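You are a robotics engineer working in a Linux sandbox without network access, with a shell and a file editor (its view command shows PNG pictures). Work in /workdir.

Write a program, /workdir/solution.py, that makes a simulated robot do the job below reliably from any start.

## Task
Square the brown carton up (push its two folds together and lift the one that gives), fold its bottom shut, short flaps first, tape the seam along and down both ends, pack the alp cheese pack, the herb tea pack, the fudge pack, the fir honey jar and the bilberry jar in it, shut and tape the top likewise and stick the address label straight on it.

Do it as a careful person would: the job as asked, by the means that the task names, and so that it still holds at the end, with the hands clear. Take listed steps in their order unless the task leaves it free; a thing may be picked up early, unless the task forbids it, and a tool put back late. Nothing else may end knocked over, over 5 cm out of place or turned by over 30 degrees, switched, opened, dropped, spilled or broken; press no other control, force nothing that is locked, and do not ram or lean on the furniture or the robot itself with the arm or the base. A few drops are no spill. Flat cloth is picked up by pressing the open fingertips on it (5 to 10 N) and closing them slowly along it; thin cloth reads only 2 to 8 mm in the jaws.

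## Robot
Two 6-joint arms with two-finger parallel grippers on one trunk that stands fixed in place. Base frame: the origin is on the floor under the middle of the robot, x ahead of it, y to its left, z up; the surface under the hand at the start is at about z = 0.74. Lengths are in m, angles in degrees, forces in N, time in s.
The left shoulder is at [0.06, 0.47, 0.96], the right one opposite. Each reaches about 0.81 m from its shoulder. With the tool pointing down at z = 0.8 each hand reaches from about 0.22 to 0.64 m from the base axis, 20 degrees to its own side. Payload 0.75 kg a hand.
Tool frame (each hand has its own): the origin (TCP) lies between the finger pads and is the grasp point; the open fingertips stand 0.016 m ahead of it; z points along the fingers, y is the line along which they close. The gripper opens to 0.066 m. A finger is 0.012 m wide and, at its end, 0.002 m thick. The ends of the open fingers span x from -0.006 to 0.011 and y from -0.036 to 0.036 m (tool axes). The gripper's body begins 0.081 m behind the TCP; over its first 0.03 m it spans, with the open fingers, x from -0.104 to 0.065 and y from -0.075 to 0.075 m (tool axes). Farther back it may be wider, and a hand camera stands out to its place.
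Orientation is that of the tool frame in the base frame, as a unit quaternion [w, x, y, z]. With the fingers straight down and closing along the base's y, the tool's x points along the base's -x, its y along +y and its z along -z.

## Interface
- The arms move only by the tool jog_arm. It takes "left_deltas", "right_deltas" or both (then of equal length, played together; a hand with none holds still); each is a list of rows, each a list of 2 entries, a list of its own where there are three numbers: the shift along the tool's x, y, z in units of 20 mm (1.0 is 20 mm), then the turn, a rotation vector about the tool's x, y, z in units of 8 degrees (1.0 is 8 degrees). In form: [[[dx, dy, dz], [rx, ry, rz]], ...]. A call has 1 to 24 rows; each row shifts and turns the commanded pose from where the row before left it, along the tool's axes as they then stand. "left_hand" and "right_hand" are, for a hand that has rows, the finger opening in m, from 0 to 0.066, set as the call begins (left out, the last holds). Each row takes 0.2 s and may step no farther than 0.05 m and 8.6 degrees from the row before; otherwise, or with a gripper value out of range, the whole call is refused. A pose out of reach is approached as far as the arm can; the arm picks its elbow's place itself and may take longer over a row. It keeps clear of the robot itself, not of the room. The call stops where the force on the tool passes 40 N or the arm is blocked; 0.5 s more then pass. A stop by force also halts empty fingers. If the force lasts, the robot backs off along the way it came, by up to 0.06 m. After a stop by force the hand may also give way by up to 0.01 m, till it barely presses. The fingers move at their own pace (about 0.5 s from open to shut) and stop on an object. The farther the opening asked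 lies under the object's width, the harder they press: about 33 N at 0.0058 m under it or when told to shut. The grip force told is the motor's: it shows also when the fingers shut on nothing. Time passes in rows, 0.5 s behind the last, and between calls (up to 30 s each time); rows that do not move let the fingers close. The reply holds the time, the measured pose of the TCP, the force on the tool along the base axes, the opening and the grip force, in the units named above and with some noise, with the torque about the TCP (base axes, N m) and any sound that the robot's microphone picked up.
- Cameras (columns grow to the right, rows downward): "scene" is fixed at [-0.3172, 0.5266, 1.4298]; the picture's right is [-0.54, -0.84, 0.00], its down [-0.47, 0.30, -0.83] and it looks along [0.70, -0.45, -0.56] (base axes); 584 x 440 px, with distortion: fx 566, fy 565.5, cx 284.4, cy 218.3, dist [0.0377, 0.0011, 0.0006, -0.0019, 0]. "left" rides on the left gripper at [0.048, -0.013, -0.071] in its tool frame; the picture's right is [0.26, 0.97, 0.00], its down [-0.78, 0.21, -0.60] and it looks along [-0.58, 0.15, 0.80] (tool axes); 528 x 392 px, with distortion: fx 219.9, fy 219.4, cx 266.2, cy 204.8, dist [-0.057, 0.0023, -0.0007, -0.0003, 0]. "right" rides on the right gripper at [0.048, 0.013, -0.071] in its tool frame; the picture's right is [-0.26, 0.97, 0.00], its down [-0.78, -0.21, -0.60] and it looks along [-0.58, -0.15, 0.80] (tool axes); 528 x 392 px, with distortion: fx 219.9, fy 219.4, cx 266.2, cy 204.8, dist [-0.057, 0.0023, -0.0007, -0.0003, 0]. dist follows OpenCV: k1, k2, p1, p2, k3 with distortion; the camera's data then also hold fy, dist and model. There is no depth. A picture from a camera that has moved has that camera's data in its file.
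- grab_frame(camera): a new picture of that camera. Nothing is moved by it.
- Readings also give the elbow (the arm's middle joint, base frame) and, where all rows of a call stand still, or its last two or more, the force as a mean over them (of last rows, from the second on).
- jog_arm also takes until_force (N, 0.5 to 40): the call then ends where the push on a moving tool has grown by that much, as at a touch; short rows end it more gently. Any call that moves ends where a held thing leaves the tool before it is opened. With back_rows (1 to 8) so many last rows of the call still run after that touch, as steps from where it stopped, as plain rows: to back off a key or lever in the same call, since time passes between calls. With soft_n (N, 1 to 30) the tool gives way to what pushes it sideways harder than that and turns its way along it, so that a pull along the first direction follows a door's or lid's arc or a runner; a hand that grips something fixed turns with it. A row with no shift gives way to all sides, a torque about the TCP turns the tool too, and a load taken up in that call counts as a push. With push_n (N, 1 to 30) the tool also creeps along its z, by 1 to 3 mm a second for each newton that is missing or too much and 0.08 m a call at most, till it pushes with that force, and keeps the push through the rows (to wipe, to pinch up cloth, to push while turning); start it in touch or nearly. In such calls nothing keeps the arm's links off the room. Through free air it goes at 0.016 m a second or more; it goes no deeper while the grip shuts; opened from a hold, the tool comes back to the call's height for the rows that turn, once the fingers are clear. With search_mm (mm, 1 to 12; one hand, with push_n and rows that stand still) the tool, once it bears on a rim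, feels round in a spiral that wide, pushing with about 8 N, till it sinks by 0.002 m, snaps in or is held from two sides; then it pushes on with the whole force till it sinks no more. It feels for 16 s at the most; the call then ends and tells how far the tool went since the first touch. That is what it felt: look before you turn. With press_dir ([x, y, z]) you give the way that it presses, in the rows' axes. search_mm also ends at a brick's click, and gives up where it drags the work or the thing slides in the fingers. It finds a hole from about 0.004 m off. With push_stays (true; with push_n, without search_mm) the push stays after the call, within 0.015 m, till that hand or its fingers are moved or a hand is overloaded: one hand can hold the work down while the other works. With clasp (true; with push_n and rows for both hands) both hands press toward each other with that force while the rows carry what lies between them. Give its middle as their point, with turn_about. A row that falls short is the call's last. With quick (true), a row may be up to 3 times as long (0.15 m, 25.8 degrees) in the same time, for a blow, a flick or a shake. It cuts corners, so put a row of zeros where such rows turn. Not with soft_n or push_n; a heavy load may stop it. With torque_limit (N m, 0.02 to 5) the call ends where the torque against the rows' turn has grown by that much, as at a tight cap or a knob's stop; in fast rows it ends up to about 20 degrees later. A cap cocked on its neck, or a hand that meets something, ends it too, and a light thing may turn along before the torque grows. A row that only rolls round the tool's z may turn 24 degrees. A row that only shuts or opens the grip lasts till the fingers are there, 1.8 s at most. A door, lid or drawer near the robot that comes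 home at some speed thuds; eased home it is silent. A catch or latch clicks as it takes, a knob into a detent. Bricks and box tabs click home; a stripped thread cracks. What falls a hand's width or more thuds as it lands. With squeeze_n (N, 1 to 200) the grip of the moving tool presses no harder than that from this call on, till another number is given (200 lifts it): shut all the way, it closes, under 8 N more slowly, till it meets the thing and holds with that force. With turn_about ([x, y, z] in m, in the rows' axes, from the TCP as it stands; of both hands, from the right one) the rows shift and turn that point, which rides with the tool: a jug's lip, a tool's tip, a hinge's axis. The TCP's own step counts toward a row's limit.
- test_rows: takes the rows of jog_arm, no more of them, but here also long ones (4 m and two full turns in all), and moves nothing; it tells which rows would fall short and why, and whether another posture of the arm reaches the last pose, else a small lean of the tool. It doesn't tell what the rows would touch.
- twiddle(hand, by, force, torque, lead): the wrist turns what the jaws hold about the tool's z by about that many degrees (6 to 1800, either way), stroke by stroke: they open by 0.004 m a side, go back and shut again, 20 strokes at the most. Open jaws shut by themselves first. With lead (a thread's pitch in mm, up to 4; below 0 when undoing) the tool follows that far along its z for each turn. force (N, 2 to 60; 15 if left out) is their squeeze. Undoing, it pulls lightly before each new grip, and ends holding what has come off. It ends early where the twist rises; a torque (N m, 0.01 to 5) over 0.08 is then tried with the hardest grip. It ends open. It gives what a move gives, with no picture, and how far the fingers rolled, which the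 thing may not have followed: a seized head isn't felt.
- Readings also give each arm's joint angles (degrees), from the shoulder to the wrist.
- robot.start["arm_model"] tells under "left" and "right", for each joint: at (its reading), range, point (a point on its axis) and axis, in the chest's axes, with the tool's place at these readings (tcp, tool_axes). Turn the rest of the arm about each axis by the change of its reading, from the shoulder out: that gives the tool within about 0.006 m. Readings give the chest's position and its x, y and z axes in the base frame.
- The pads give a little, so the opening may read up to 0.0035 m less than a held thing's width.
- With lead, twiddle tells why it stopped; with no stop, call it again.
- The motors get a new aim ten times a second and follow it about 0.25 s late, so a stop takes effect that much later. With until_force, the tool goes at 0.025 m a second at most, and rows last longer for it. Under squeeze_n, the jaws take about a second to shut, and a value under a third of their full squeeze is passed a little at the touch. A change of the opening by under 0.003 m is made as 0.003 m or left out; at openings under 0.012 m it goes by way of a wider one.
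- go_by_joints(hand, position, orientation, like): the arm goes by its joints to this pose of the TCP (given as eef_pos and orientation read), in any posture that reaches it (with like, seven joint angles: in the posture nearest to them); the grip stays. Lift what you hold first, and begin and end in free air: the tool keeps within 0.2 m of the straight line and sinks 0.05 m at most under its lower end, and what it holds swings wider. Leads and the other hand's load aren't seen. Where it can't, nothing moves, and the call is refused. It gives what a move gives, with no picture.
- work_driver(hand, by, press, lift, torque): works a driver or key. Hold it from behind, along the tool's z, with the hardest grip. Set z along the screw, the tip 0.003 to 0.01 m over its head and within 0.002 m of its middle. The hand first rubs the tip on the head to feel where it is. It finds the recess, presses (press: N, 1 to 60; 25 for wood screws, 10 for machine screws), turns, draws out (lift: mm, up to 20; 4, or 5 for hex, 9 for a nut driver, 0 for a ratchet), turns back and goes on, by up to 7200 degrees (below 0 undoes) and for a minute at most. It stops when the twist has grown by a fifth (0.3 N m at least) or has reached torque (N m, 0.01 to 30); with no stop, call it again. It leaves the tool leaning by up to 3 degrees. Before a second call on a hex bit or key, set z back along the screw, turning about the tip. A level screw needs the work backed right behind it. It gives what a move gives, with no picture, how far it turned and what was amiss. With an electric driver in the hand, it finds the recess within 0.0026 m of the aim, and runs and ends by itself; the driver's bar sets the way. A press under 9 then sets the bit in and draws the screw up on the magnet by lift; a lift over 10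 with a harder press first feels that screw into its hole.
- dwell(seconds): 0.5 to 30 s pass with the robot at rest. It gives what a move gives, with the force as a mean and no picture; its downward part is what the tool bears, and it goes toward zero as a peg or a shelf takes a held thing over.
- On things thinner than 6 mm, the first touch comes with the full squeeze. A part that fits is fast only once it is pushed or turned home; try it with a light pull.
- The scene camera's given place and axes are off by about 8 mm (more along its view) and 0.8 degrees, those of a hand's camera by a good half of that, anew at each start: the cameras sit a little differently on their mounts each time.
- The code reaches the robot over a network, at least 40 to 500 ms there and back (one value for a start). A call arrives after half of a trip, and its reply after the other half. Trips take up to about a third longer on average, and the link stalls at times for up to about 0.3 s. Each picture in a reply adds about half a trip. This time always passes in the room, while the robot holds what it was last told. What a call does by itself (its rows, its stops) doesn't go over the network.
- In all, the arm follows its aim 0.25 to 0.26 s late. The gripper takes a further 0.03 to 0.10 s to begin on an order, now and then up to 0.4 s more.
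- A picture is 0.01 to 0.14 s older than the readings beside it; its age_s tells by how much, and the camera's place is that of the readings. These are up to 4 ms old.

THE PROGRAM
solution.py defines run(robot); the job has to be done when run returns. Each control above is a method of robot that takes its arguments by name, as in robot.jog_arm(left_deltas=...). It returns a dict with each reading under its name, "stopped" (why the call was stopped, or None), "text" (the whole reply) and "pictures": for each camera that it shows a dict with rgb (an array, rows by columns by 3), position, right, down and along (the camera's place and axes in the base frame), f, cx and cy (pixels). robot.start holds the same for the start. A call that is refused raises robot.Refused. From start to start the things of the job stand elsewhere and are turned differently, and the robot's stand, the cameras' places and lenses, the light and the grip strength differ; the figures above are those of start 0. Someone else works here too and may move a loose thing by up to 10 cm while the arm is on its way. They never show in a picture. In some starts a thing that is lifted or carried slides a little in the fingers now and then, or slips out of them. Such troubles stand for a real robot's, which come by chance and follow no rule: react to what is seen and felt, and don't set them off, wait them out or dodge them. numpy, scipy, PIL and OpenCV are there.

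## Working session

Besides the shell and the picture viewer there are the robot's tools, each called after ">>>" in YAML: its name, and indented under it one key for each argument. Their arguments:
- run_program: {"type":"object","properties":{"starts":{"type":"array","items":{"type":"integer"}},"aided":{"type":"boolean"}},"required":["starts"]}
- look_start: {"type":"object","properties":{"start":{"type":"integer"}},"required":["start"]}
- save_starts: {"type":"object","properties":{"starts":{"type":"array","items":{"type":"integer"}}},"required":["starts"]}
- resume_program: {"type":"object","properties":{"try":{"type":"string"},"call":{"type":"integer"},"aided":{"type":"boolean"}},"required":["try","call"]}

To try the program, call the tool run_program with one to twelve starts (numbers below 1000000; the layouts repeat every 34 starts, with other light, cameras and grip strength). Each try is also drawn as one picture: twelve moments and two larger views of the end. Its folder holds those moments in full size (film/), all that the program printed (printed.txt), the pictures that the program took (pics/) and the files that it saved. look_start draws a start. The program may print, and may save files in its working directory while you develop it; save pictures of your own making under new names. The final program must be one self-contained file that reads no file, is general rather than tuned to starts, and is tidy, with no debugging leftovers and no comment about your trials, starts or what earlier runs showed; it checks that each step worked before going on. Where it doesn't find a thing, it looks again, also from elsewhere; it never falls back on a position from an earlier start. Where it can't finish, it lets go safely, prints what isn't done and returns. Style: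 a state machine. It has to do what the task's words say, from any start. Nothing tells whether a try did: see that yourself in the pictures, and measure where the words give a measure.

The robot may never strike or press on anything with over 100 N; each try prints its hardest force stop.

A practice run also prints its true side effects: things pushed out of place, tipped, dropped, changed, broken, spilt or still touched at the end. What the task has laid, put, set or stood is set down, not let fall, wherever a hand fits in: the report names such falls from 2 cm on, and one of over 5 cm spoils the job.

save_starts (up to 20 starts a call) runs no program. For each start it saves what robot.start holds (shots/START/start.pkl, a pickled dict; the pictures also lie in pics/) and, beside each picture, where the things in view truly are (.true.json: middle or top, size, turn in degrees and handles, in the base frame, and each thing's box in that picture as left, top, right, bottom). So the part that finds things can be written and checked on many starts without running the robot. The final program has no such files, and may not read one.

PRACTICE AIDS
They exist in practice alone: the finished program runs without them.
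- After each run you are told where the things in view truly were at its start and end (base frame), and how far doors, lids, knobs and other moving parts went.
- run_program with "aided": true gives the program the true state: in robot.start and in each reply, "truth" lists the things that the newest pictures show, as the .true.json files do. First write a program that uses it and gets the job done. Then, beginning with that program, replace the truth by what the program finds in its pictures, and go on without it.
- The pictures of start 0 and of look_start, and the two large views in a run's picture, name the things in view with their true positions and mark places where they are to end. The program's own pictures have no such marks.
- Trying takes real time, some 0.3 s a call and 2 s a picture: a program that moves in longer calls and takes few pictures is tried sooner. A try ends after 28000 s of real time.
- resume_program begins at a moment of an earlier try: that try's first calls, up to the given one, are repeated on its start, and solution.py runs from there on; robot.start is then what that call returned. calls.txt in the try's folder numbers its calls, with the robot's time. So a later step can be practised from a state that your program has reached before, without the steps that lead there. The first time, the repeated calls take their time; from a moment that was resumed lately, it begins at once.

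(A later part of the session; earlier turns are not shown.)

>>> run_program:
  starts: [4,10,11,12,15,17,18,21,22,23,24,19]
  aided: true

```text
start 4: the program ran to its end; ended at 1612 s after 1048 calls; force stops 0; side effects: none; picture: runs/077_start4/film.png
truly, at the start (base frame, m): brown carton middle [0.271, 0.074, 0.742], turned -78.0 degrees; alp cheese pack middle [0.249, 0.256, 0.761], turned 179.0 degrees; brown carton inside top [0.222, 0.064, 0.828], turned -78.0 degrees; herb tea pack middle [0.317, 0.451, 0.762], turned -71.0 degrees; fudge pack middle [0.364, 0.299, 0.756], turned -11.0 degrees; fir honey jar middle [0.474, 0.462, 0.764], turned -168.0 degrees; bilberry jar middle [0.515, 0.333, 0.764], turned -174.0 degrees; address label middle [0.265, -0.484, 0.815], turned -121.0 degrees; brown carton back top flap middle [0.402, -0.072, 0.752], turned to 0.0 degrees (shut 90.0, open 0.0); brown carton back wall middle [0.305, -0.092, 0.752], turned to 178.0 degrees (shut 90.0, open 0.0); brown carton front top flap middle [0.368, 0.095, 0.742], turned to 0.0 degrees (shut 90.0, open 0.0); brown carton left top flap middle [0.357, 0.128, 0.749], turned to 0.0 degrees (shut 90.0, open 0.0); brown carton left wall middle [0.264, 0.109, 0.749], turned to 2.0 degrees (shut 90.0, open 0.0); brown carton back bottom flap middle [0.209, -0.112, 0.752], turned to 0.0 degrees (shut 90.0, open 0.0); brown carton left bottom flap middle [0.171, 0.089, 0.749], turned to 0.0 degrees (shut 90.0, open 0.0); leaflet middle [0.702, 0.076, 0.873], turned -95.0 degrees
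truly, at the end (base frame, m): brown carton middle [0.39, 0.053, 0.797], turned -25.0 degrees; address label middle [0.337, -0.062, 0.855], turned 64.0 degrees; label feeder middle [0.287, -0.497, 0.777], turned -121.0 degrees; red tape gun middle [0.484, -0.313, 0.769], turned 4.0 degrees; brown carton back wall middle [0.321, -0.107, 0.797], turned to 91.4 degrees (shut 90.0, open 0.0); brown carton back top flap middle [0.339, -0.067, 0.853], turned to 90.2 degrees (shut 90.0, open 0.0); brown carton right top flap middle [0.427, -0.061, 0.849], turned to 90.0 degrees (shut 90.0, open 0.0); brown carton front top flap middle [0.372, 0.014, 0.853], turned to 90.2 degrees (shut 90.0, open 0.0); brown carton right wall middle [0.466, -0.078, 0.797], turned to 88.6 degrees (shut 90.0, open 0.0); brown carton left top flap middle [0.285, 0.007, 0.849], turned to 90.0 degrees (shut 90.0, open 0.0)
truly, parts that move: brown carton back top flap turns from 90 (shut) to 0 (open) degrees: 0 at the start, -85.1 to 90.3 on the way, 90.2 at the end; brown carton back wall turns from 90 (shut) to 0 (open) degrees: 178 at the start, 45 to 178 on the way, 91.4 at the end; brown carton front top flap turns from 90 (shut) to 0 (open) degrees: 0 at the start, -79.2 to 90.3 on the way, 90.2 at the end; brown carton left top flap turns from 90 (shut) to 0 (open) degrees: 0 at the start, -86.7 to 127 on the way, 90 at the end; brown carton left wall turns from 90 (shut) to 0 (open) degrees: 2 at the start, 2 to 135 on the way, 88.6 at the end; brown carton back bottom flap turns from 90 (shut) to 0 (open) degrees: 0 at the start, -2.6 to 90.3 on the way, 90 at the end; brown carton left bottom flap turns from 90 (shut) to 0 (open) degrees: 0 at the start, 0 to 139.6 on the way, 89.8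 at the end; brown carton front bottom flap turns from 90 (shut) to 0 (open) degrees: 0 at the start, -1.5 to 90.3 on the way, 90 at the end

start 10: the program ran to its end; ended at 1290 s after 811 calls; force stops 1, the hardest at 40 N; side effects: none; picture: runs/077_start10/film.png
truly, at the start (base frame, m): brown carton middle [0.468, -0.015, 0.742], turned -90.0 degrees; alp cheese pack middle [0.343, 0.199, 0.761], turned -110.0 degrees; brown carton inside top [0.418, -0.015, 0.828], turned -90.0 degrees; herb tea pack middle [0.473, 0.191, 0.762], turned 85.0 degrees; fudge pack middle [0.599, 0.232, 0.756], turned -145.0 degrees; fir honey jar middle [0.36, 0.374, 0.764], turned 95.0 degrees; bilberry jar middle [0.532, 0.353, 0.764], turned 41.0 degrees; address label middle [0.443, -0.55, 0.815], turned -90.0 degrees; brown carton left bottom flap middle [0.373, 0.02, 0.749], turned to 0.0 degrees (shut 90.0, open 0.0); brown carton left wall middle [0.468, 0.02, 0.749], turned to 2.0 degrees (shut 90.0, open 0.0); brown carton back bottom flap middle [0.369, -0.185, 0.752], turned to 0.0 degrees (shut 90.0, open 0.0); brown carton front bottom flap middle [0.369, -0.015, 0.742], turned to 0.0 degrees (shut 90.0, open 0.0); brown carton right bottom flap middle [0.373, -0.22, 0.745], turned to -0.0 degrees (shut 90.0, open 0.0); brown carton left top flap middle [0.563, 0.02, 0.749], turned to 0.0 degrees (shut 90.0, open 0.0); brown carton back wall middle [0.468, -0.185, 0.752], turned to 178.0 degrees (shut 90.0, open 0.0); brown carton front top flap middle [0.567, -0.015, 0.742], turned to 0.0 degrees (shut 90.0, open 0.0)
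truly, at the end (base frame, m): brown carton middle [0.397, 0.069, 0.797], turned -23.0 degrees; address label middle [0.348, -0.048, 0.855], turned 68.0 degrees; red tape gun middle [0.496, -0.39, 0.769], turned -6.0 degrees; label feeder middle [0.469, -0.55, 0.777], turned -90.0 degrees; brown carton back wall middle [0.331, -0.092, 0.797], turned to 90.6 degrees (shut 90.0, open 0.0); brown carton back top flap middle [0.348, -0.052, 0.853], turned to 90.2 degrees (shut 90.0, open 0.0); brown carton front top flap middle [0.38, 0.029, 0.853], turned to 90.2 degrees (shut 90.0, open 0.0); brown carton right top flap middle [0.436, -0.042, 0.849], turned to 89.9 degrees (shut 90.0, open 0.0); brown carton left top flap middle [0.292, 0.019, 0.849], turned to 89.9 degrees (shut 90.0, open 0.0); brown carton left wall middle [0.252, 0.036, 0.797], turned to 89.4 degrees (shut 90.0, open 0.0); brown carton right wall middle [0.476, -0.059, 0.797], turned to 89.4 degrees (shut 90.0, open 0.0)
truly, parts that move: brown carton left bottom flap turns from 90 (shut) to 0 (open) degrees: 0 at the start, 0 to 139.7 on the way, 89.8 at the end; brown carton left wall turns from 90 (shut) to 0 (open) degrees: 2 at the start, 2 to 135 on the way, 89.4 at the end; brown carton back bottom flap turns from 90 (shut) to 0 (open) degrees: 0 at the start, -2.6 to 90.3 on the way, 90 at the end; brown carton front bottom flap turns from 90 (shut) to 0 (open) degrees: 0 at the start, -1.5 to 90.3 on the way, 90 at the end; brown carton right bottom flap turns from 90 (shut) to 0 (open) degrees: -0 at the start, -0 to 148.1 on the way, 89.7 at the end; brown carton left top flap turns from 90 (shut) to 0 (open) degrees: 0 at the start, -83.1 to 127 on the way, 89.9 at the end; brown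 carton back wall turns from 90 (shut) to 0 (open) degrees: 178 at the start, 45 to 178 on the way, 90.6 at the end; brown carton front top flap turns from 90 (shut) to 0 (open) degrees: 0 at the start, -87.2 to 90.3 on the way, 90.2 at the end

start 11: the program ran to its end; ended at 1525 s after 912 calls; force stops 0; side effects: none; picture: runs/077_start11/film.png
truly, at the start (base frame, m): brown carton middle [0.478, 0.016, 0.742], turned -83.0 degrees; alp cheese pack middle [0.53, 0.448, 0.761], turned -21.0 degrees; brown carton inside top [0.429, 0.01, 0.828], turned -83.0 degrees; herb tea pack middle [0.32, 0.196, 0.762], turned 66.0 degrees; fudge pack middle [0.447, 0.341, 0.756], turned -43.0 degrees; fir honey jar middle [0.44, 0.231, 0.764], turned -155.0 degrees; bilberry jar middle [0.297, 0.34, 0.764], turned 96.0 degrees; address label middle [0.461, -0.504, 0.815], turned -100.0 degrees; brown carton front bottom flap middle [0.38, 0.004, 0.742], turned to 0.0 degrees (shut 90.0, open 0.0); brown carton left bottom flap middle [0.379, 0.039, 0.749], turned to 0.0 degrees (shut 90.0, open 0.0); brown carton back bottom flap middle [0.4, -0.165, 0.752], turned to 0.0 degrees (shut 90.0, open 0.0); brown carton left wall middle [0.474, 0.051, 0.749], turned to 2.0 degrees (shut 90.0, open 0.0); brown carton back wall middle [0.498, -0.153, 0.752], turned to 178.0 degrees (shut 90.0, open 0.0); brown carton left top flap middle [0.568, 0.062, 0.749], turned to 0.0 degrees (shut 90.0, open 0.0); brown carton front top flap middle [0.576, 0.027, 0.742], turned to 0.0 degrees (shut 90.0, open 0.0)
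truly, at the end (base frame, m): brown carton middle [0.382, 0.053, 0.797], turned -26.0 degrees; address label middle [0.33, -0.061, 0.855], turned 63.0 degrees; label feeder middle [0.486, -0.509, 0.777], turned -100.0 degrees; red tape gun middle [0.479, -0.351, 0.769], turned -2.0 degrees; brown carton back wall middle [0.31, -0.105, 0.797], turned to 91.2 degrees (shut 90.0, open 0.0); brown carton back top flap middle [0.329, -0.066, 0.853], turned to 90.2 degrees (shut 90.0, open 0.0); brown carton right top flap middle [0.417, -0.061, 0.849], turned to 90.0 degrees (shut 90.0, open 0.0); brown carton right wall middle [0.456, -0.079, 0.797], turned to 88.8 degrees (shut 90.0, open 0.0); brown carton front top flap middle [0.363, 0.014, 0.853], turned to 90.2 degrees (shut 90.0, open 0.0); brown carton left top flap middle [0.276, 0.009, 0.849], turned to 90.0 degrees (shut 90.0, open 0.0)
truly, parts that move: brown carton front bottom flap turns from 90 (shut) to 0 (open) degrees: 0 at the start, -1.5 to 90.3 on the way, 90 at the end; brown carton left bottom flap turns from 90 (shut) to 0 (open) degrees: 0 at the start, 0 to 139.7 on the way, 89.7 at the end; brown carton back bottom flap turns from 90 (shut) to 0 (open) degrees: 0 at the start, -2.6 to 90.3 on the way, 90 at the end; brown carton left wall turns from 90 (shut) to 0 (open) degrees: 2 at the start, 2 to 135 on the way, 88.8 at the end; brown carton back wall turns from 90 (shut) to 0 (open) degrees: 178 at the start, 45 to 178 on the way, 91.2 at the end; brown carton left top flap turns from 90 (shut) to 0 (open) degrees: 0 at the start, -83.5 to 127 on the way, 90 at the end; brown carton front top flap turns from 90 (shut) to 0 (open) degrees: 0 at the start, -82.8 to 90.3 on the way, 90.2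 at the end; brown carton back top flap turns from 90 (shut) to 0 (open) degrees: 0 at the start, -84 to 90.3 on the way, 90.2 at the end

start 12: the program ran to its end; ended at 1369 s after 829 calls; force stops 0; side effects: none; picture: runs/077_start12/film.png
truly, at the start (base frame, m): brown carton middle [0.342, 0.028, 0.742], turned -82.0 degrees; alp cheese pack middle [0.288, 0.393, 0.761], turned 41.0 degrees; brown carton inside top [0.293, 0.022, 0.828], turned -82.0 degrees; herb tea pack middle [0.377, 0.245, 0.762], turned -91.0 degrees; fudge pack middle [0.43, 0.492, 0.756], turned -9.0 degrees; fir honey jar middle [0.479, 0.237, 0.764], turned 52.0 degrees; bilberry jar middle [0.442, 0.367, 0.764], turned -133.0 degrees; address label middle [0.435, -0.548, 0.815], turned -57.0 degrees; brown carton back wall middle [0.365, -0.14, 0.752], turned to 178.0 degrees (shut 90.0, open 0.0); brown carton left wall middle [0.338, 0.063, 0.749], turned to 2.0 degrees (shut 90.0, open 0.0); brown carton back bottom flap middle [0.267, -0.153, 0.752], turned to 0.0 degrees (shut 90.0, open 0.0); brown carton back top flap middle [0.462, -0.127, 0.752], turned to 0.0 degrees (shut 90.0, open 0.0); brown carton front bottom flap middle [0.244, 0.015, 0.742], turned to 0.0 degrees (shut 90.0, open 0.0); brown carton front top flap middle [0.44, 0.041, 0.742], turned to 0.0 degrees (shut 90.0, open 0.0); brown carton left bottom flap middle [0.244, 0.051, 0.749], turned to 0.0 degrees (shut 90.0, open 0.0); brown carton left top flap middle [0.432, 0.076, 0.749], turned to 0.0 degrees (shut 90.0, open 0.0)
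truly, at the end (base frame, m): brown carton middle [0.399, 0.022, 0.797], turned -27.0 degrees; address label middle [0.346, -0.09, 0.855], turned 61.0 degrees; red tape gun middle [0.378, -0.37, 0.769], turned 0.0 degrees; label feeder middle [0.458, -0.534, 0.777], turned -57.0 degrees; brown carton back top flap middle [0.342, -0.096, 0.853], turned to 90.2 degrees (shut 90.0, open 0.0); brown carton back wall middle [0.322, -0.134, 0.797], turned to 90.4 degrees (shut 90.0, open 0.0); brown carton right top flap middle [0.431, -0.092, 0.849], turned to 90.0 degrees (shut 90.0, open 0.0); brown carton right wall middle [0.47, -0.111, 0.797], turned to 89.6 degrees (shut 90.0, open 0.0); brown carton left top flap middle [0.29, -0.021, 0.849], turned to 90.0 degrees (shut 90.0, open 0.0); brown carton front top flap middle [0.38, -0.017, 0.853], turned to 90.2 degrees (shut 90.0, open 0.0)
truly, parts that move: brown carton back wall turns from 90 (shut) to 0 (open) degrees: 178 at the start, 45 to 178 on the way, 90.4 at the end; brown carton left wall turns from 90 (shut) to 0 (open) degrees: 2 at the start, 2 to 135 on the way, 89.6 at the end; brown carton back bottom flap turns from 90 (shut) to 0 (open) degrees: 0 at the start, -2.5 to 90.4 on the way, 90 at the end; brown carton back top flap turns from 90 (shut) to 0 (open) degrees: 0 at the start, -84.1 to 90.3 on the way, 90.2 at the end; brown carton front bottom flap turns from 90 (shut) to 0 (open) degrees: 0 at the start, -1.5 to 90.4 on the way, 90 at the end; brown carton front top flap turns from 90 (shut) to 0 (open) degrees: 0 at the start, -86.5 to 90.3 on the way, 90.2 at the end; brown carton left bottom flap turns from 90 (shut) to 0 (open) degrees: 0 at the start, 0 to 138.9 on the way, 89.8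 at the end; brown carton left top flap turns from 90 (shut) to 0 (open) degrees: 0 at the start, -88.1 to 127 on the way, 90 at the end

start 15: the program ran to its end; ended at 1175 s after 748 calls; force stops 0; side effects: none; picture: runs/077_start15/film.png
truly, at the start (base frame, m): brown carton middle [0.418, 0.085, 0.742], turned -90.0 degrees; alp cheese pack middle [0.35, 0.277, 0.761], turned -29.0 degrees; brown carton inside top [0.368, 0.085, 0.828], turned -90.0 degrees; herb tea pack middle [0.566, 0.399, 0.762], turned 177.0 degrees; fudge pack middle [0.483, 0.263, 0.756], turned -72.0 degrees; fir honey jar middle [0.596, 0.279, 0.764], turned -1.0 degrees; bilberry jar middle [0.281, 0.399, 0.764], turned -2.0 degrees; address label middle [0.393, -0.45, 0.815], turned -90.0 degrees; brown carton back bottom flap middle [0.319, -0.085, 0.752], turned to 0.0 degrees (shut 90.0, open 0.0); brown carton back wall middle [0.418, -0.085, 0.752], turned to 178.0 degrees (shut 90.0, open 0.0); brown carton front bottom flap middle [0.319, 0.085, 0.742], turned to 0.0 degrees (shut 90.0, open 0.0); brown carton left bottom flap middle [0.323, 0.12, 0.749], turned to 0.0 degrees (shut 90.0, open 0.0); brown carton left wall middle [0.418, 0.12, 0.749], turned to 2.0 degrees (shut 90.0, open 0.0); brown carton back top flap middle [0.517, -0.085, 0.752], turned to 0.0 degrees (shut 90.0, open 0.0); brown carton front top flap middle [0.517, 0.085, 0.742], turned to 0.0 degrees (shut 90.0, open 0.0); brown carton left top flap middle [0.513, 0.12, 0.749], turned to 0.0 degrees (shut 90.0, open 0.0)
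truly, at the end (base frame, m): brown carton middle [0.406, 0.066, 0.797], turned -27.0 degrees; address label middle [0.349, -0.046, 0.856], turned 63.0 degrees; label feeder middle [0.419, -0.45, 0.777], turned -90.0 degrees; red tape gun middle [0.445, -0.292, 0.769], turned 6.0 degrees; brown carton back wall middle [0.326, -0.088, 0.797], turned to 89.5 degrees (shut 90.0, open 0.0); brown carton back top flap middle [0.345, -0.05, 0.853], turned to 90.2 degrees (shut 90.0, open 0.0); brown carton right top flap middle [0.436, -0.047, 0.849], turned to 89.9 degrees (shut 90.0, open 0.0); brown carton front top flap middle [0.387, 0.027, 0.853], turned to 90.2 degrees (shut 90.0, open 0.0); brown carton left top flap middle [0.296, 0.025, 0.849], turned to 89.9 degrees (shut 90.0, open 0.0); brown carton left wall middle [0.258, 0.045, 0.797], turned to 90.5 degrees (shut 90.0, open 0.0); brown carton right wall middle [0.474, -0.067, 0.797], turned to 90.5 degrees (shut 90.0, open 0.0)
truly, parts that move: brown carton back bottom flap turns from 90 (shut) to 0 (open) degrees: 0 at the start, -2.6 to 90.3 on the way, 90 at the end; brown carton back wall turns from 90 (shut) to 0 (open) degrees: 178 at the start, 45 to 178 on the way, 89.5 at the end; brown carton front bottom flap turns from 90 (shut) to 0 (open) degrees: 0 at the start, 0 to 90.3 on the way, 90 at the end; brown carton left bottom flap turns from 90 (shut) to 0 (open) degrees: 0 at the start, 0 to 147.4 on the way, 89.7 at the end; brown carton left wall turns from 90 (shut) to 0 (open) degrees: 2 at the start, 2 to 135 on the way, 90.5 at the end; brown carton back top flap turns from 90 (shut) to 0 (open) degrees: 0 at the start, -86.9 to 90.3 on the way, 90.2 at the end; brown carton front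 top flap turns from 90 (shut) to 0 (open) degrees: 0 at the start, -81.9 to 90.3 on the way, 90.2 at the end; brown carton left top flap turns from 90 (shut) to 0 (open) degrees: 0 at the start, -85.6 to 127 on the way, 89.9 at the end

start 17: the program ran to its end; ended at 1547 s after 843 calls; force stops 1, the hardest at 40 N; side effects: none; picture: runs/077_start17/film.png
truly, at the start (base frame, m): brown carton middle [0.402, 0.043, 0.742], turned -69.0 degrees; alp cheese pack middle [0.471, 0.334, 0.761], turned -125.0 degrees; brown carton inside top [0.356, 0.025, 0.828], turned -69.0 degrees; herb tea pack middle [0.599, 0.166, 0.762], turned 148.0 degrees; fudge pack middle [0.626, 0.328, 0.756], turned -129.0 degrees; fir honey jar middle [0.365, 0.278, 0.764], turned 106.0 degrees; bilberry jar middle [0.624, 0.428, 0.764], turned -74.0 degrees; address label middle [0.46, -0.502, 0.815], turned -110.0 degrees; brown carton back bottom flap middle [0.372, -0.151, 0.752], turned to 0.0 degrees (shut 90.0, open 0.0); brown carton front bottom flap middle [0.31, 0.007, 0.742], turned to 0.0 degrees (shut 90.0, open 0.0); brown carton left bottom flap middle [0.301, 0.041, 0.749], turned to 0.0 degrees (shut 90.0, open 0.0); brown carton back wall middle [0.464, -0.115, 0.752], turned to 178.0 degrees (shut 90.0, open 0.0); brown carton left wall middle [0.389, 0.075, 0.749], turned to 2.0 degrees (shut 90.0, open 0.0); brown carton back top flap middle [0.556, -0.079, 0.752], turned to 0.0 degrees (shut 90.0, open 0.0); brown carton front top flap middle [0.494, 0.079, 0.742], turned to 0.0 degrees (shut 90.0, open 0.0); brown carton left top flap middle [0.477, 0.11, 0.749], turned to 0.0 degrees (shut 90.0, open 0.0)
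truly, at the end (base frame, m): brown carton middle [0.403, 0.061, 0.797], turned -23.0 degrees; address label middle [0.353, -0.058, 0.855], turned 68.0 degrees; label feeder middle [0.484, -0.511, 0.777], turned -110.0 degrees; red tape gun middle [0.529, -0.337, 0.769], turned 2.0 degrees; brown carton back wall middle [0.339, -0.1, 0.797], turned to 91.1 degrees (shut 90.0, open 0.0); brown carton back top flap middle [0.355, -0.061, 0.853], turned to 90.2 degrees (shut 90.0, open 0.0); brown carton right top flap middle [0.443, -0.051, 0.849], turned to 89.9 degrees (shut 90.0, open 0.0); brown carton front top flap middle [0.386, 0.021, 0.853], turned to 90.2 degrees (shut 90.0, open 0.0); brown carton left top flap middle [0.299, 0.011, 0.849], turned to 89.9 degrees (shut 90.0, open 0.0); brown carton right wall middle [0.483, -0.067, 0.797], turned to 88.9 degrees (shut 90.0, open 0.0); brown carton left wall middle [0.258, 0.027, 0.797], turned to 88.9 degrees (shut 90.0, open 0.0)
truly, parts that move: brown carton back bottom flap turns from 90 (shut) to 0 (open) degrees: 0 at the start, -2.5 to 90.3 on the way, 90 at the end; brown carton front bottom flap turns from 90 (shut) to 0 (open) degrees: 0 at the start, -1.3 to 90.3 on the way, 90 at the end; brown carton left bottom flap turns from 90 (shut) to 0 (open) degrees: 0 at the start, -0.6 to 139.6 on the way, 89.7 at the end; brown carton back wall turns from 90 (shut) to 0 (open) degrees: 178 at the start, 45 to 178 on the way, 91.1 at the end; brown carton left wall turns from 90 (shut) to 0 (open) degrees: 2 at the start, 2 to 92.1 on the way, 88.9 at the end; brown carton back top flap turns from 90 (shut) to 0 (open) degrees: 0 at the start, -81.5 to 90.3 on the way, 90.2 at the end; brown carton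 front top flap turns from 90 (shut) to 0 (open) degrees: 0 at the start, -81.4 to 90.3 on the way, 90.2 at the end; brown carton left top flap turns from 90 (shut) to 0 (open) degrees: 0 at the start, -86.6 to 127.1 on the way, 89.9 at the end

start 18: the program ran to its end; ended at 170 s after 102 calls; force stops 0; side effects: none; picture: runs/077_start18/film.png
truly, at the start (base frame, m): alp cheese pack middle [0.287, 0.506, 0.761], turned -31.0 degrees; brown carton inside top [0.358, 0.215, 0.828], turned -105.0 degrees; herb tea pack middle [0.595, 0.359, 0.762], turned 116.0 degrees; fudge pack middle [0.412, 0.472, 0.756], turned 167.0 degrees; fir honey jar middle [0.423, 0.58, 0.764], turned -157.0 degrees; bilberry jar middle [0.568, 0.466, 0.764], turned -91.0 degrees; address label middle [0.41, -0.445, 0.815], turned -85.0 degrees; brown carton back bottom flap middle [0.266, 0.065, 0.752], turned to 0.0 degrees (shut 90.0, open 0.0); brown carton back wall middle [0.361, 0.038, 0.752], turned to 178.0 degrees (shut 90.0, open 0.0); brown carton back top flap middle [0.456, 0.012, 0.752], turned to 0.0 degrees (shut 90.0, open 0.0); brown carton front bottom flap middle [0.311, 0.228, 0.742], turned to 0.0 degrees (shut 90.0, open 0.0); brown carton left bottom flap middle [0.324, 0.261, 0.749], turned to 0.0 degrees (shut 90.0, open 0.0); brown carton left wall middle [0.416, 0.236, 0.749], turned to 2.0 degrees (shut 90.0, open 0.0); brown carton front top flap middle [0.501, 0.176, 0.742], turned to 0.0 degrees (shut 90.0, open 0.0); brown carton left top flap middle [0.507, 0.211, 0.749], turned to 0.0 degrees (shut 90.0, open 0.0); red tape gun middle [0.513, -0.277, 0.769], turned 0.0 degrees
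truly, at the end (base frame, m): brown carton middle [0.406, 0.202, 0.742], turned -105.0 degrees; alp cheese pack middle [0.287, 0.506, 0.761], turned -31.0 degrees; brown carton inside top [0.358, 0.215, 0.828], turned -105.0 degrees; herb tea pack middle [0.595, 0.359, 0.762], turned 116.0 degrees; fudge pack middle [0.412, 0.472, 0.756], turned 167.0 degrees; fir honey jar middle [0.423, 0.58, 0.764], turned -157.0 degrees; bilberry jar middle [0.568, 0.466, 0.764], turned -91.0 degrees; address label middle [0.41, -0.445, 0.815], turned -85.0 degrees; label feeder middle [0.436, -0.442, 0.777], turned -85.0 degrees; brown carton left bottom flap middle [0.324, 0.261, 0.749], turned to 0.0 degrees (shut 90.0, open 0.0); brown carton front bottom flap middle [0.311, 0.228, 0.742], turned to 0.0 degrees (shut 90.0, open 0.0); brown carton left wall middle [0.416, 0.236, 0.749], turned to 2.0 degrees (shut 90.0, open 0.0); red tape gun middle [0.513, -0.277, 0.769], turned 0.0 degrees; brown carton left top flap middle [0.507, 0.211, 0.749], turned to 0.0 degrees (shut 90.0, open 0.0); brown carton front top flap middle [0.501, 0.176, 0.742], turned to 0.0 degrees (shut 90.0, open 0.0); brown carton back bottom flap middle [0.266, 0.065, 0.752], turned to 0.0 degrees (shut 90.0, open 0.0)
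truly, parts that move: brown carton back bottom flap turns from 90 (shut) to 0 (open) degrees: 0 at the start, 0 to 0 on the way, 0 at the end; brown carton back wall turns from 90 (shut) to 0 (open) degrees: 178 at the start, 178 to 178 on the way, 178 at the end; brown carton back top flap turns from 90 (shut) to 0 (open) degrees: 0 at the start, 0 to 0 on the way, 0 at the end; brown carton front bottom flap turns from 90 (shut) to 0 (open) degrees: 0 at the start, 0 to 0 on the way, 0 at the end; brown carton left bottom flap turns from 90 (shut) to 0 (open) degrees: 0 at the start, 0 to 0 on the way, 0 at the end; brown carton left wall turns from 90 (shut) to 0 (open) degrees: 2 at the start, 2 to 2 on the way, 2 at the end; brown carton front top flap turns from 90 (shut) to 0 (open) degrees: 0 at the start, 0 to 0 on the way, 0 at the end; brown carton left top flap turns from 90 (shut) to 0 (open) degrees: 0 at the start, 0 to 0 on the way, 0 at the end

start 21: the program ran to its end; ended at 1440 s after 764 calls; force stops 0; side effects: none; picture: runs/077_start21/film.png
truly, at the start (base frame, m): brown carton middle [0.369, 0.034, 0.742], turned -83.0 degrees; alp cheese pack middle [0.311, 0.303, 0.761], turned -102.0 degrees; brown carton inside top [0.32, 0.028, 0.828], turned -83.0 degrees; herb tea pack middle [0.435, 0.277, 0.762], turned -81.0 degrees; fudge pack middle [0.556, 0.26, 0.756], turned -19.0 degrees; fir honey jar middle [0.429, 0.395, 0.764], turned 178.0 degrees; bilberry jar middle [0.303, 0.472, 0.764], turned 55.0 degrees; address label middle [0.437, -0.524, 0.815], turned -90.0 degrees; brown carton left wall middle [0.365, 0.069, 0.749], turned to 2.0 degrees (shut 90.0, open 0.0); brown carton left bottom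 flap middle [0.271, 0.058, 0.749], turned to 0.0 degrees (shut 90.0, open 0.0); brown carton front bottom flap middle [0.271, 0.023, 0.742], turned to 0.0 degrees (shut 90.0, open 0.0); brown carton left top flap middle [0.459, 0.08, 0.749], turned to 0.0 degrees (shut 90.0, open 0.0); brown carton back wall middle [0.389, -0.135, 0.752], turned to 178.0 degrees (shut 90.0, open 0.0); brown carton front top flap middle [0.467, 0.046, 0.742], turned to 0.0 degrees (shut 90.0, open 0.0); brown carton back bottom flap middle [0.29, -0.146, 0.752], turned to 0.0 degrees (shut 90.0, open 0.0); brown carton back top flap middle [0.487, -0.123, 0.752], turned to 0.0 degrees (shut 90.0, open 0.0)
truly, at the end (base frame, m): brown carton middle [0.387, 0.059, 0.797], turned -26.0 degrees; address label middle [0.333, -0.053, 0.855], turned 64.0 degrees; red tape gun middle [0.416, -0.364, 0.769], turned 2.0 degrees; label feeder middle [0.463, -0.525, 0.777], turned -90.0 degrees; brown carton back wall middle [0.314, -0.098, 0.797], turned to 91.3 degrees (shut 90.0, open 0.0); brown carton back top flap middle [0.333, -0.06, 0.853], turned to 90.2 degrees (shut 90.0, open 0.0); brown carton right top flap middle [0.421, -0.055, 0.849], turned to 89.9 degrees (shut 90.0, open 0.0); brown carton front top flap middle [0.368, 0.02, 0.853], turned to 90.2 degrees (shut 90.0, open 0.0); brown carton right wall middle [0.46, -0.073, 0.797], turned to 88.7 degrees (shut 90.0, open 0.0); brown carton left top flap middle [0.28, 0.016, 0.849], turned to 89.9 degrees (shut 90.0, open 0.0); brown carton left wall middle [0.241, 0.034, 0.797], turned to 88.7 degrees (shut 90.0, open 0.0)
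truly, parts that move: brown carton left wall turns from 90 (shut) to 0 (open) degrees: 2 at the start, 2 to 135 on the way, 88.7 at the end; brown carton left bottom flap turns from 90 (shut) to 0 (open) degrees: 0 at the start, 0 to 146.4 on the way, 89.8 at the end; brown carton front bottom flap turns from 90 (shut) to 0 (open) degrees: 0 at the start, 0 to 90.3 on the way, 90 at the end; brown carton left top flap turns from 90 (shut) to 0 (open) degrees: 0 at the start, -87.1 to 127 on the way, 89.9 at the end; brown carton back wall turns from 90 (shut) to 0 (open) degrees: 178 at the start, 45 to 178 on the way, 91.3 at the end; brown carton front top flap turns from 90 (shut) to 0 (open) degrees: 0 at the start, -82.1 to 90.3 on the way, 90.2 at the end; brown carton back bottom flap turns from 90 (shut) to 0 (open) degrees: 0 at the start, -2.6 to 90.3 on the way, 90 at the end; brown carton back top flap turns from 90 (shut) to 0 (open) degrees: 0 at the start, -86.7 to 90.3 on the way, 90.2 at the end

start 22: the program ran to its end; ended at 1354 s after 831 calls; force stops 0; side effects: none; picture: runs/077_start22/film.png
truly, at the start (base frame, m): brown carton middle [0.328, 0.112, 0.742], turned -76.0 degrees; alp cheese pack middle [0.325, 0.362, 0.761], turned -92.0 degrees; brown carton inside top [0.28, 0.1, 0.828], turned -76.0 degrees; herb tea pack middle [0.451, 0.348, 0.762], turned -125.0 degrees; fudge pack middle [0.576, 0.248, 0.756], turned -133.0 degrees; fir honey jar middle [0.348, 0.476, 0.764], turned -121.0 degrees; bilberry jar middle [0.474, 0.474, 0.764], turned 60.0 degrees; address label middle [0.301, -0.423, 0.815], turned -79.0 degrees; brown carton back wall middle [0.369, -0.053, 0.752], turned to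 178.0 degrees (shut 90.0, open 0.0); brown carton back top flap middle [0.465, -0.03, 0.752], turned to 0.0 degrees (shut 90.0, open 0.0); brown carton back bottom flap middle [0.273, -0.077, 0.752], turned to 0.0 degrees (shut 90.0, open 0.0); brown carton left wall middle [0.32, 0.146, 0.749], turned to 2.0 degrees (shut 90.0, open 0.0); brown carton front top flap middle [0.424, 0.135, 0.742], turned to 0.0 degrees (shut 90.0, open 0.0); brown carton front bottom flap middle [0.232, 0.088, 0.742], turned to 0.0 degrees (shut 90.0, open 0.0); brown carton right bottom flap middle [0.285, -0.11, 0.745], turned to -0.0 degrees (shut 90.0, open 0.0); brown carton left top flap middle [0.412, 0.168, 0.749], turned to 0.0 degrees (shut 90.0, open 0.0)
truly, at the end (base frame, m): brown carton middle [0.388, 0.054, 0.797], turned -22.0 degrees; address label middle [0.347, -0.066, 0.855], turned -112.0 degrees; label feeder middle [0.327, -0.416, 0.777], turned -80.0 degrees; red tape gun middle [0.43, -0.246, 0.769], turned -3.0 degrees; brown carton back wall middle [0.327, -0.109, 0.797], turned to 91.8 degrees (shut 90.0, open 0.0); brown carton back top flap middle [0.343, -0.069, 0.853], turned to 90.2 degrees (shut 90.0, open 0.0); brown carton right wall middle [0.47, -0.074, 0.797], turned to 88.2 degrees (shut 90.0, open 0.0); brown carton front top flap middle [0.371, 0.014, 0.853], turned to 90.2 degrees (shut 90.0, open 0.0); brown carton left top flap middle [0.285, 0.003, 0.849], turned to 89.9 degrees (shut 90.0, open 0.0); brown carton back bottom flap middle [0.343, -0.069, 0.742], turned to 90.0 degrees (shut 90.0, open 0.0)
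truly, parts that move: brown carton back wall turns from 90 (shut) to 0 (open) degrees: 178 at the start, 45 to 178 on the way, 91.8 at the end; brown carton back top flap turns from 90 (shut) to 0 (open) degrees: 0 at the start, -85.7 to 90.3 on the way, 90.2 at the end; brown carton back bottom flap turns from 90 (shut) to 0 (open) degrees: 0 at the start, -2.5 to 90.3 on the way, 90 at the end; brown carton left wall turns from 90 (shut) to 0 (open) degrees: 2 at the start, 2 to 135 on the way, 88.2 at the end; brown carton front top flap turns from 90 (shut) to 0 (open) degrees: 0 at the start, -84.1 to 90.3 on the way, 90.2 at the end; brown carton front bottom flap turns from 90 (shut) to 0 (open) degrees: 0 at the start, -1.3 to 90.3 on the way, 90 at the end; brown carton right bottom flap turns from 90 (shut) to 0 (open) degrees: -0 at the start, -0 to 151.6 on the way, 89.7 at the end; brown carton left top flap turns from 90 (shut) to 0 (open) degrees: 0 at the start, -84.3 to 127 on the way, 89.9 at the end

start 23: the program ran to its end; ended at 1400 s after 781 calls; force stops 0; side effects: none; picture: runs/077_start23/film.png
truly, at the start (base frame, m): brown carton middle [0.418, 0.085, 0.742], turned -90.0 degrees; alp cheese pack middle [0.294, 0.259, 0.761], turned 21.0 degrees; brown carton inside top [0.368, 0.085, 0.828], turned -90.0 degrees; herb tea pack middle [0.342, 0.406, 0.762], turned -75.0 degrees; fudge pack middle [0.574, 0.297, 0.756], turned -161.0 degrees; fir honey jar middle [0.504, 0.48, 0.764], turned 170.0 degrees; bilberry jar middle [0.458, 0.356, 0.764], turned 95.0 degrees; address label middle [0.393, -0.45, 0.815], turned -90.0 degrees; brown carton back bottom flap middle [0.319, -0.085, 0.752],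 turned to 0.0 degrees (shut 90.0, open 0.0); brown carton back wall middle [0.418, -0.085, 0.752], turned to 178.0 degrees (shut 90.0, open 0.0); brown carton right bottom flap middle [0.323, -0.12, 0.745], turned to -0.0 degrees (shut 90.0, open 0.0); brown carton right wall middle [0.418, -0.12, 0.745], turned to 2.0 degrees (shut 90.0, open 0.0); brown carton front bottom flap middle [0.319, 0.085, 0.742], turned to 0.0 degrees (shut 90.0, open 0.0); brown carton back top flap middle [0.517, -0.085, 0.752], turned to 0.0 degrees (shut 90.0, open 0.0); brown carton left bottom flap middle [0.323, 0.12, 0.749], turned to 0.0 degrees (shut 90.0, open 0.0); brown carton left wall middle [0.418, 0.12, 0.749], turned to 2.0 degrees (shut 90.0, open 0.0)
truly, at the end (base frame, m): brown carton middle [0.41, 0.066, 0.797], turned -25.0 degrees; address label middle [0.357, -0.047, 0.855], turned 63.0 degrees; label feeder middle [0.419, -0.451, 0.777], turned -89.0 degrees; red tape gun middle [0.443, -0.292, 0.769], turned 6.0 degrees; brown carton back wall middle [0.335, -0.09, 0.797], turned to 89.5 degrees (shut 90.0, open 0.0); brown carton back top flap middle [0.353, -0.051, 0.853], turned to 90.2 degrees (shut 90.0, open 0.0); brown carton front top flap middle [0.392, 0.027, 0.853], turned to 90.2 degrees (shut 90.0, open 0.0); brown carton right top flap middle [0.444, -0.045, 0.849], turned to 89.9 degrees (shut 90.0, open 0.0); brown carton left top flap middle [0.301, 0.021, 0.849], turned to 89.9 degrees (shut 90.0, open 0.0); brown carton left wall middle [0.262, 0.04, 0.797], turned to 90.5 degrees (shut 90.0, open 0.0); brown carton right wall middle [0.483, -0.064, 0.797], turned to 90.5 degrees (shut 90.0, open 0.0)
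truly, parts that move: brown carton back bottom flap turns from 90 (shut) to 0 (open) degrees: 0 at the start, -2.5 to 90.3 on the way, 90 at the end; brown carton back wall turns from 90 (shut) to 0 (open) degrees: 178 at the start, 45 to 178 on the way, 89.5 at the end; brown carton right bottom flap turns from 90 (shut) to 0 (open) degrees: -0 at the start, -0 to 139.8 on the way, 89.7 at the end; brown carton right wall turns from 90 (shut) to 0 (open) degrees: 2 at the start, 2 to 135 on the way, 90.5 at the end; brown carton front bottom flap turns from 90 (shut) to 0 (open) degrees: 0 at the start, -0.4 to 90.3 on the way, 90 at the end; brown carton back top flap turns from 90 (shut) to 0 (open) degrees: 0 at the start, -84.4 to 90.3 on the way, 90.2 at the end; brown carton left bottom flap turns from 90 (shut) to 0 (open) degrees: 0 at the start, 0 to 143 on the way, 89.7 at the end; brown carton left wall turns from 90 (shut) to 0 (open) degrees: 2 at the start, 2 to 135 on the way, 90.5 at the end

start 24: the program ran to its end; ended at 705 s after 395 calls; force stops 0; side effects: none; picture: runs/077_start24/film.png
truly, at the start (base frame, m): brown carton middle [0.397, 0.053, 0.742], turned -74.0 degrees; alp cheese pack middle [0.286, 0.268, 0.761], turned 174.0 degrees; brown carton inside top [0.349, 0.04, 0.828], turned -74.0 degrees; herb tea pack middle [0.49, 0.284, 0.762], turned -89.0 degrees; fudge pack middle [0.408, 0.405, 0.756], turned -82.0 degrees; fir honey jar middle [0.309, 0.402, 0.764], turned -22.0 degrees; bilberry jar middle [0.502, 0.414, 0.764], turned -35.0 degrees; address label middle [0.485, -0.485, 0.815], turned -88.0 degrees; brown carton back bottom flap middle [0.348, -0.137, 0.752], turned to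 0.0 degrees (shut 90.0, open 0.0); brown carton front bottom flap middle [0.302, 0.027, 0.742], turned to 0.0 degrees (shut 90.0, open 0.0); brown carton back wall middle [0.443, -0.11, 0.752], turned to 178.0 degrees (shut 90.0, open 0.0); brown carton left bottom flap middle [0.296, 0.061, 0.749], turned to 0.0 degrees (shut 90.0, open 0.0); brown carton left wall middle [0.387, 0.087, 0.749], turned to 2.0 degrees (shut 90.0, open 0.0); brown carton back top flap middle [0.538, -0.083, 0.752], turned to 0.0 degrees (shut 90.0, open 0.0); brown carton front top flap middle [0.492, 0.08, 0.742], turned to 0.0 degrees (shut 90.0, open 0.0); brown carton left top flap middle [0.479, 0.113, 0.749], turned to 0.0 degrees (shut 90.0, open 0.0)
truly, at the end (base frame, m): brown carton middle [0.407, 0.064, 0.797], turned -26.0 degrees; alp cheese pack middle [0.286, 0.268, 0.761], turned 174.0 degrees; brown carton inside top [0.369, -0.014, 0.748], turned -26.0 degrees; herb tea pack middle [0.49, 0.284, 0.762], turned -89.0 degrees; fudge pack middle [0.408, 0.405, 0.756], turned -82.0 degrees; fir honey jar middle [0.309, 0.402, 0.764], turned -22.0 degrees; bilberry jar middle [0.502, 0.414, 0.764], turned -35.0 degrees; address label middle [0.485, -0.485, 0.815], turned -88.0 degrees; label feeder middle [0.51, -0.484, 0.777], turned -88.0 degrees; brown carton back top flap middle [0.33, -0.092, 0.896], turned to -0.6 degrees (shut 90.0, open 0.0); red tape gun middle [0.499, -0.329, 0.769], turned 1.0 degrees; brown carton front top flap middle [0.406, 0.064, 0.896], turned to 0.7 degrees (shut 90.0, open 0.0); brown carton back wall middle [0.331, -0.092, 0.797], turned to 89.8 degrees (shut 90.0, open 0.0); brown carton left top flap middle [0.259, 0.039, 0.892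], turned to -0.0 degrees (shut 90.0, open 0.0); brown carton right top flap middle [0.478, -0.067, 0.892], turned to 0.0 degrees (shut 90.0, open 0.0); brown carton right wall middle [0.478, -0.067, 0.797], turned to 90.2 degrees (shut 90.0, open 0.0)
truly, parts that move: brown carton back bottom flap turns from 90 (shut) to 0 (open) degrees: 0 at the start, -2.5 to 90.3 on the way, 90 at the end; brown carton front bottom flap turns from 90 (shut) to 0 (open) degrees: 0 at the start, -1.5 to 90.3 on the way, 90.1 at the end; brown carton back wall turns from 90 (shut) to 0 (open) degrees: 178 at the start, 45 to 178 on the way, 89.8 at the end; brown carton left bottom flap turns from 90 (shut) to 0 (open) degrees: 0 at the start, 0 to 139.1 on the way, 89.8 at the end; brown carton left wall turns from 90 (shut) to 0 (open) degrees: 2 at the start, 2 to 135 on the way, 90.2 at the end; brown carton back top flap turns from 90 (shut) to 0 (open) degrees: 0 at the start, -1.3 to 2.2 on the way, -0.6 at the end; brown carton front top flap turns from 90 (shut) to 0 (open) degrees: 0 at the start, 0 to 4.6 on the way, 0.7 at the end; brown carton left top flap turns from 90 (shut) to 0 (open) degrees: 0 at the start, 0 to 0 on the way, -0 at the end

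start 19: the program ran to its end; ended at 215 s after 142 calls; force stops 0; side effects: none; picture: runs/077_start19/film.png
truly, at the start (base frame, m): brown carton middle [0.454, 0.193, 0.742], turned -85.0 degrees; alp cheese pack middle [0.413, 0.384, 0.761], turned 50.0 degrees; brown carton inside top [0.404, 0.189, 0.828], turned -85.0 degrees; herb tea pack middle [0.594, 0.365, 0.762], turned -34.0 degrees; fudge pack middle [0.616, 0.505, 0.756], turned 20.0 degrees; fir honey jar middle [0.458, 0.491, 0.764], turned 47.0 degrees; bilberry jar middle [0.714, 0.472, 0.764], turned -84.0 degrees; address label middle [0.527, -0.366, 0.815], turned -110.0 degrees; brown carton back bottom flap middle [0.37, 0.015, 0.752], turned to 0.0 degrees (shut 90.0, open 0.0); brown carton front bottom flap middle [0.355, 0.185, 0.742], turned to 0.0 degrees (shut 90.0, open 0.0); brown carton back wall middle [0.468, 0.023, 0.752], turned to 178.0 degrees (shut 90.0, open 0.0); brown carton left bottom flap middle [0.356, 0.22, 0.749], turned to 0.0 degrees (shut 90.0, open 0.0); brown carton left wall middle [0.451, 0.228, 0.749], turned to 2.0 degrees (shut 90.0, open 0.0); brown carton back top flap middle [0.567, 0.032, 0.752], turned to 0.0 degrees (shut 90.0, open 0.0); brown carton front top flap middle [0.552, 0.201, 0.742], turned to 0.0 degrees (shut 90.0, open 0.0); brown carton left top flap middle [0.546, 0.236, 0.749], turned to 0.0 degrees (shut 90.0, open 0.0)
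truly, at the end (base frame, m): brown carton middle [0.451, 0.111, 0.742], turned -88.0 degrees; alp cheese pack middle [0.413, 0.384, 0.761], turned 50.0 degrees; herb tea pack middle [0.594, 0.365, 0.762], turned -34.0 degrees; fudge pack middle [0.616, 0.505, 0.756], turned 20.0 degrees; fir honey jar middle [0.458, 0.491, 0.764], turned 47.0 degrees; bilberry jar middle [0.714, 0.472, 0.764], turned -84.0 degrees; address label middle [0.525, -0.368, 0.815], turned -108.0 degrees; brown carton left bottom flap middle [0.353, 0.227, 0.829], turned to 0.0 degrees (shut 90.0, open 0.0); brown carton left wall middle [0.448, 0.229, 0.829], turned to 87.5 degrees (shut 90.0, open 0.0); brown carton back bottom flap middle [0.353, 0.101, 0.915], turned to 0.4 degrees (shut 90.0, open 0.0); brown carton back wall middle [0.451, 0.104, 0.915], turned to 92.5 degrees (shut 90.0, open 0.0); brown carton left top flap middle [0.543, 0.232, 0.829], turned to 0.0 degrees (shut 90.0, open 0.0); label feeder middle [0.55, -0.376, 0.777], turned -108.0 degrees; brown carton back top flap middle [0.55, 0.107, 0.915], turned to 0.0 degrees (shut 90.0, open 0.0); brown carton front bottom flap middle [0.352, 0.108, 0.742], turned to 0.0 degrees (shut 90.0, open 0.0); red tape gun middle [0.568, -0.243, 0.769], turned -8.0 degrees
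truly, parts that move: brown carton back bottom flap turns from 90 (shut) to 0 (open) degrees: 0 at the start, 0 to 0.4 on the way, 0.4 at the end; brown carton front bottom flap turns from 90 (shut) to 0 (open) degrees: 0 at the start, 0 to 0 on the way, 0 at the end; brown carton back wall turns from 90 (shut) to 0 (open) degrees: 178 at the start, 45.8 to 178 on the way, 92.5 at the end; brown carton left bottom flap turns from 90 (shut) to 0 (open) degrees: 0 at the start, 0 to 0 on the way, 0 at the end; brown carton left wall turns from 90 (shut) to 0 (open) degrees: 2 at the start, 2 to 134.2 on the way, 87.5 at the end; brown carton back top flap turns from 90 (shut) to 0 (open) degrees: 0 at the start, 0 to 0 on the way, 0 at the end; brown carton front top flap turns from 90 (shut) to 0 (open) degrees: 0 at the start, 0 to 0 on the way, 0 at the end; brown carton left top flap turns from 90 (shut) to 0 (open) degrees: 0 at the start, 0 to 0 on the way, 0 at the end
```

```bash
cd /workdir; ls; ls runs 2>/dev/null | tail -15; cat tools/st.sh; wc src/*.py
```

```text
exp
pics
runs
shots
solution.py
src
src_ctx14
src_ctx15
src_ctx16
start0
tmp
tools
074_start7
075_start7
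076_start6
077_start10
077_start11
077_start12
077_start15
077_start17
077_start18
077_start19
077_start21
077_start22
077_start23
077_start24
077_start4
#!/bin/bash
# st.sh RUN_startN: the states with their first calls, and troubles
grep -E '^\[[0-9]+ [0-9]+s\] [a-z_]+$|^While' /workdir/runs/$1/printed.txt | sed -E 's/^\[([0-9]+) [0-9]+s\] /\1 /; s/^While[^:]*: (.{0,50}).*/<<\1>>/' | tr '\n' ';'; echo
   112    700   8446 src/dev.py
   123    438   3430 src/p0_base.py
   380   2395  19625 src/p1_arm.py
   341   2254  17873 src/p2_eye.py
   250   1562  12151 src/p3_things.py
   275   1862  15823 src/p4_cell.py
   462   3085  25838 src/p5_setup.py
   344   2354  19899 src/p6_shut.py
   336   2181  18433 src/p7_pack.py
   144    817   7194 src/p8_label.py
   103    534   4749 src/p9_job.py
   241    993  14494 src/xlib.py
  3111  19175 167955 total
```

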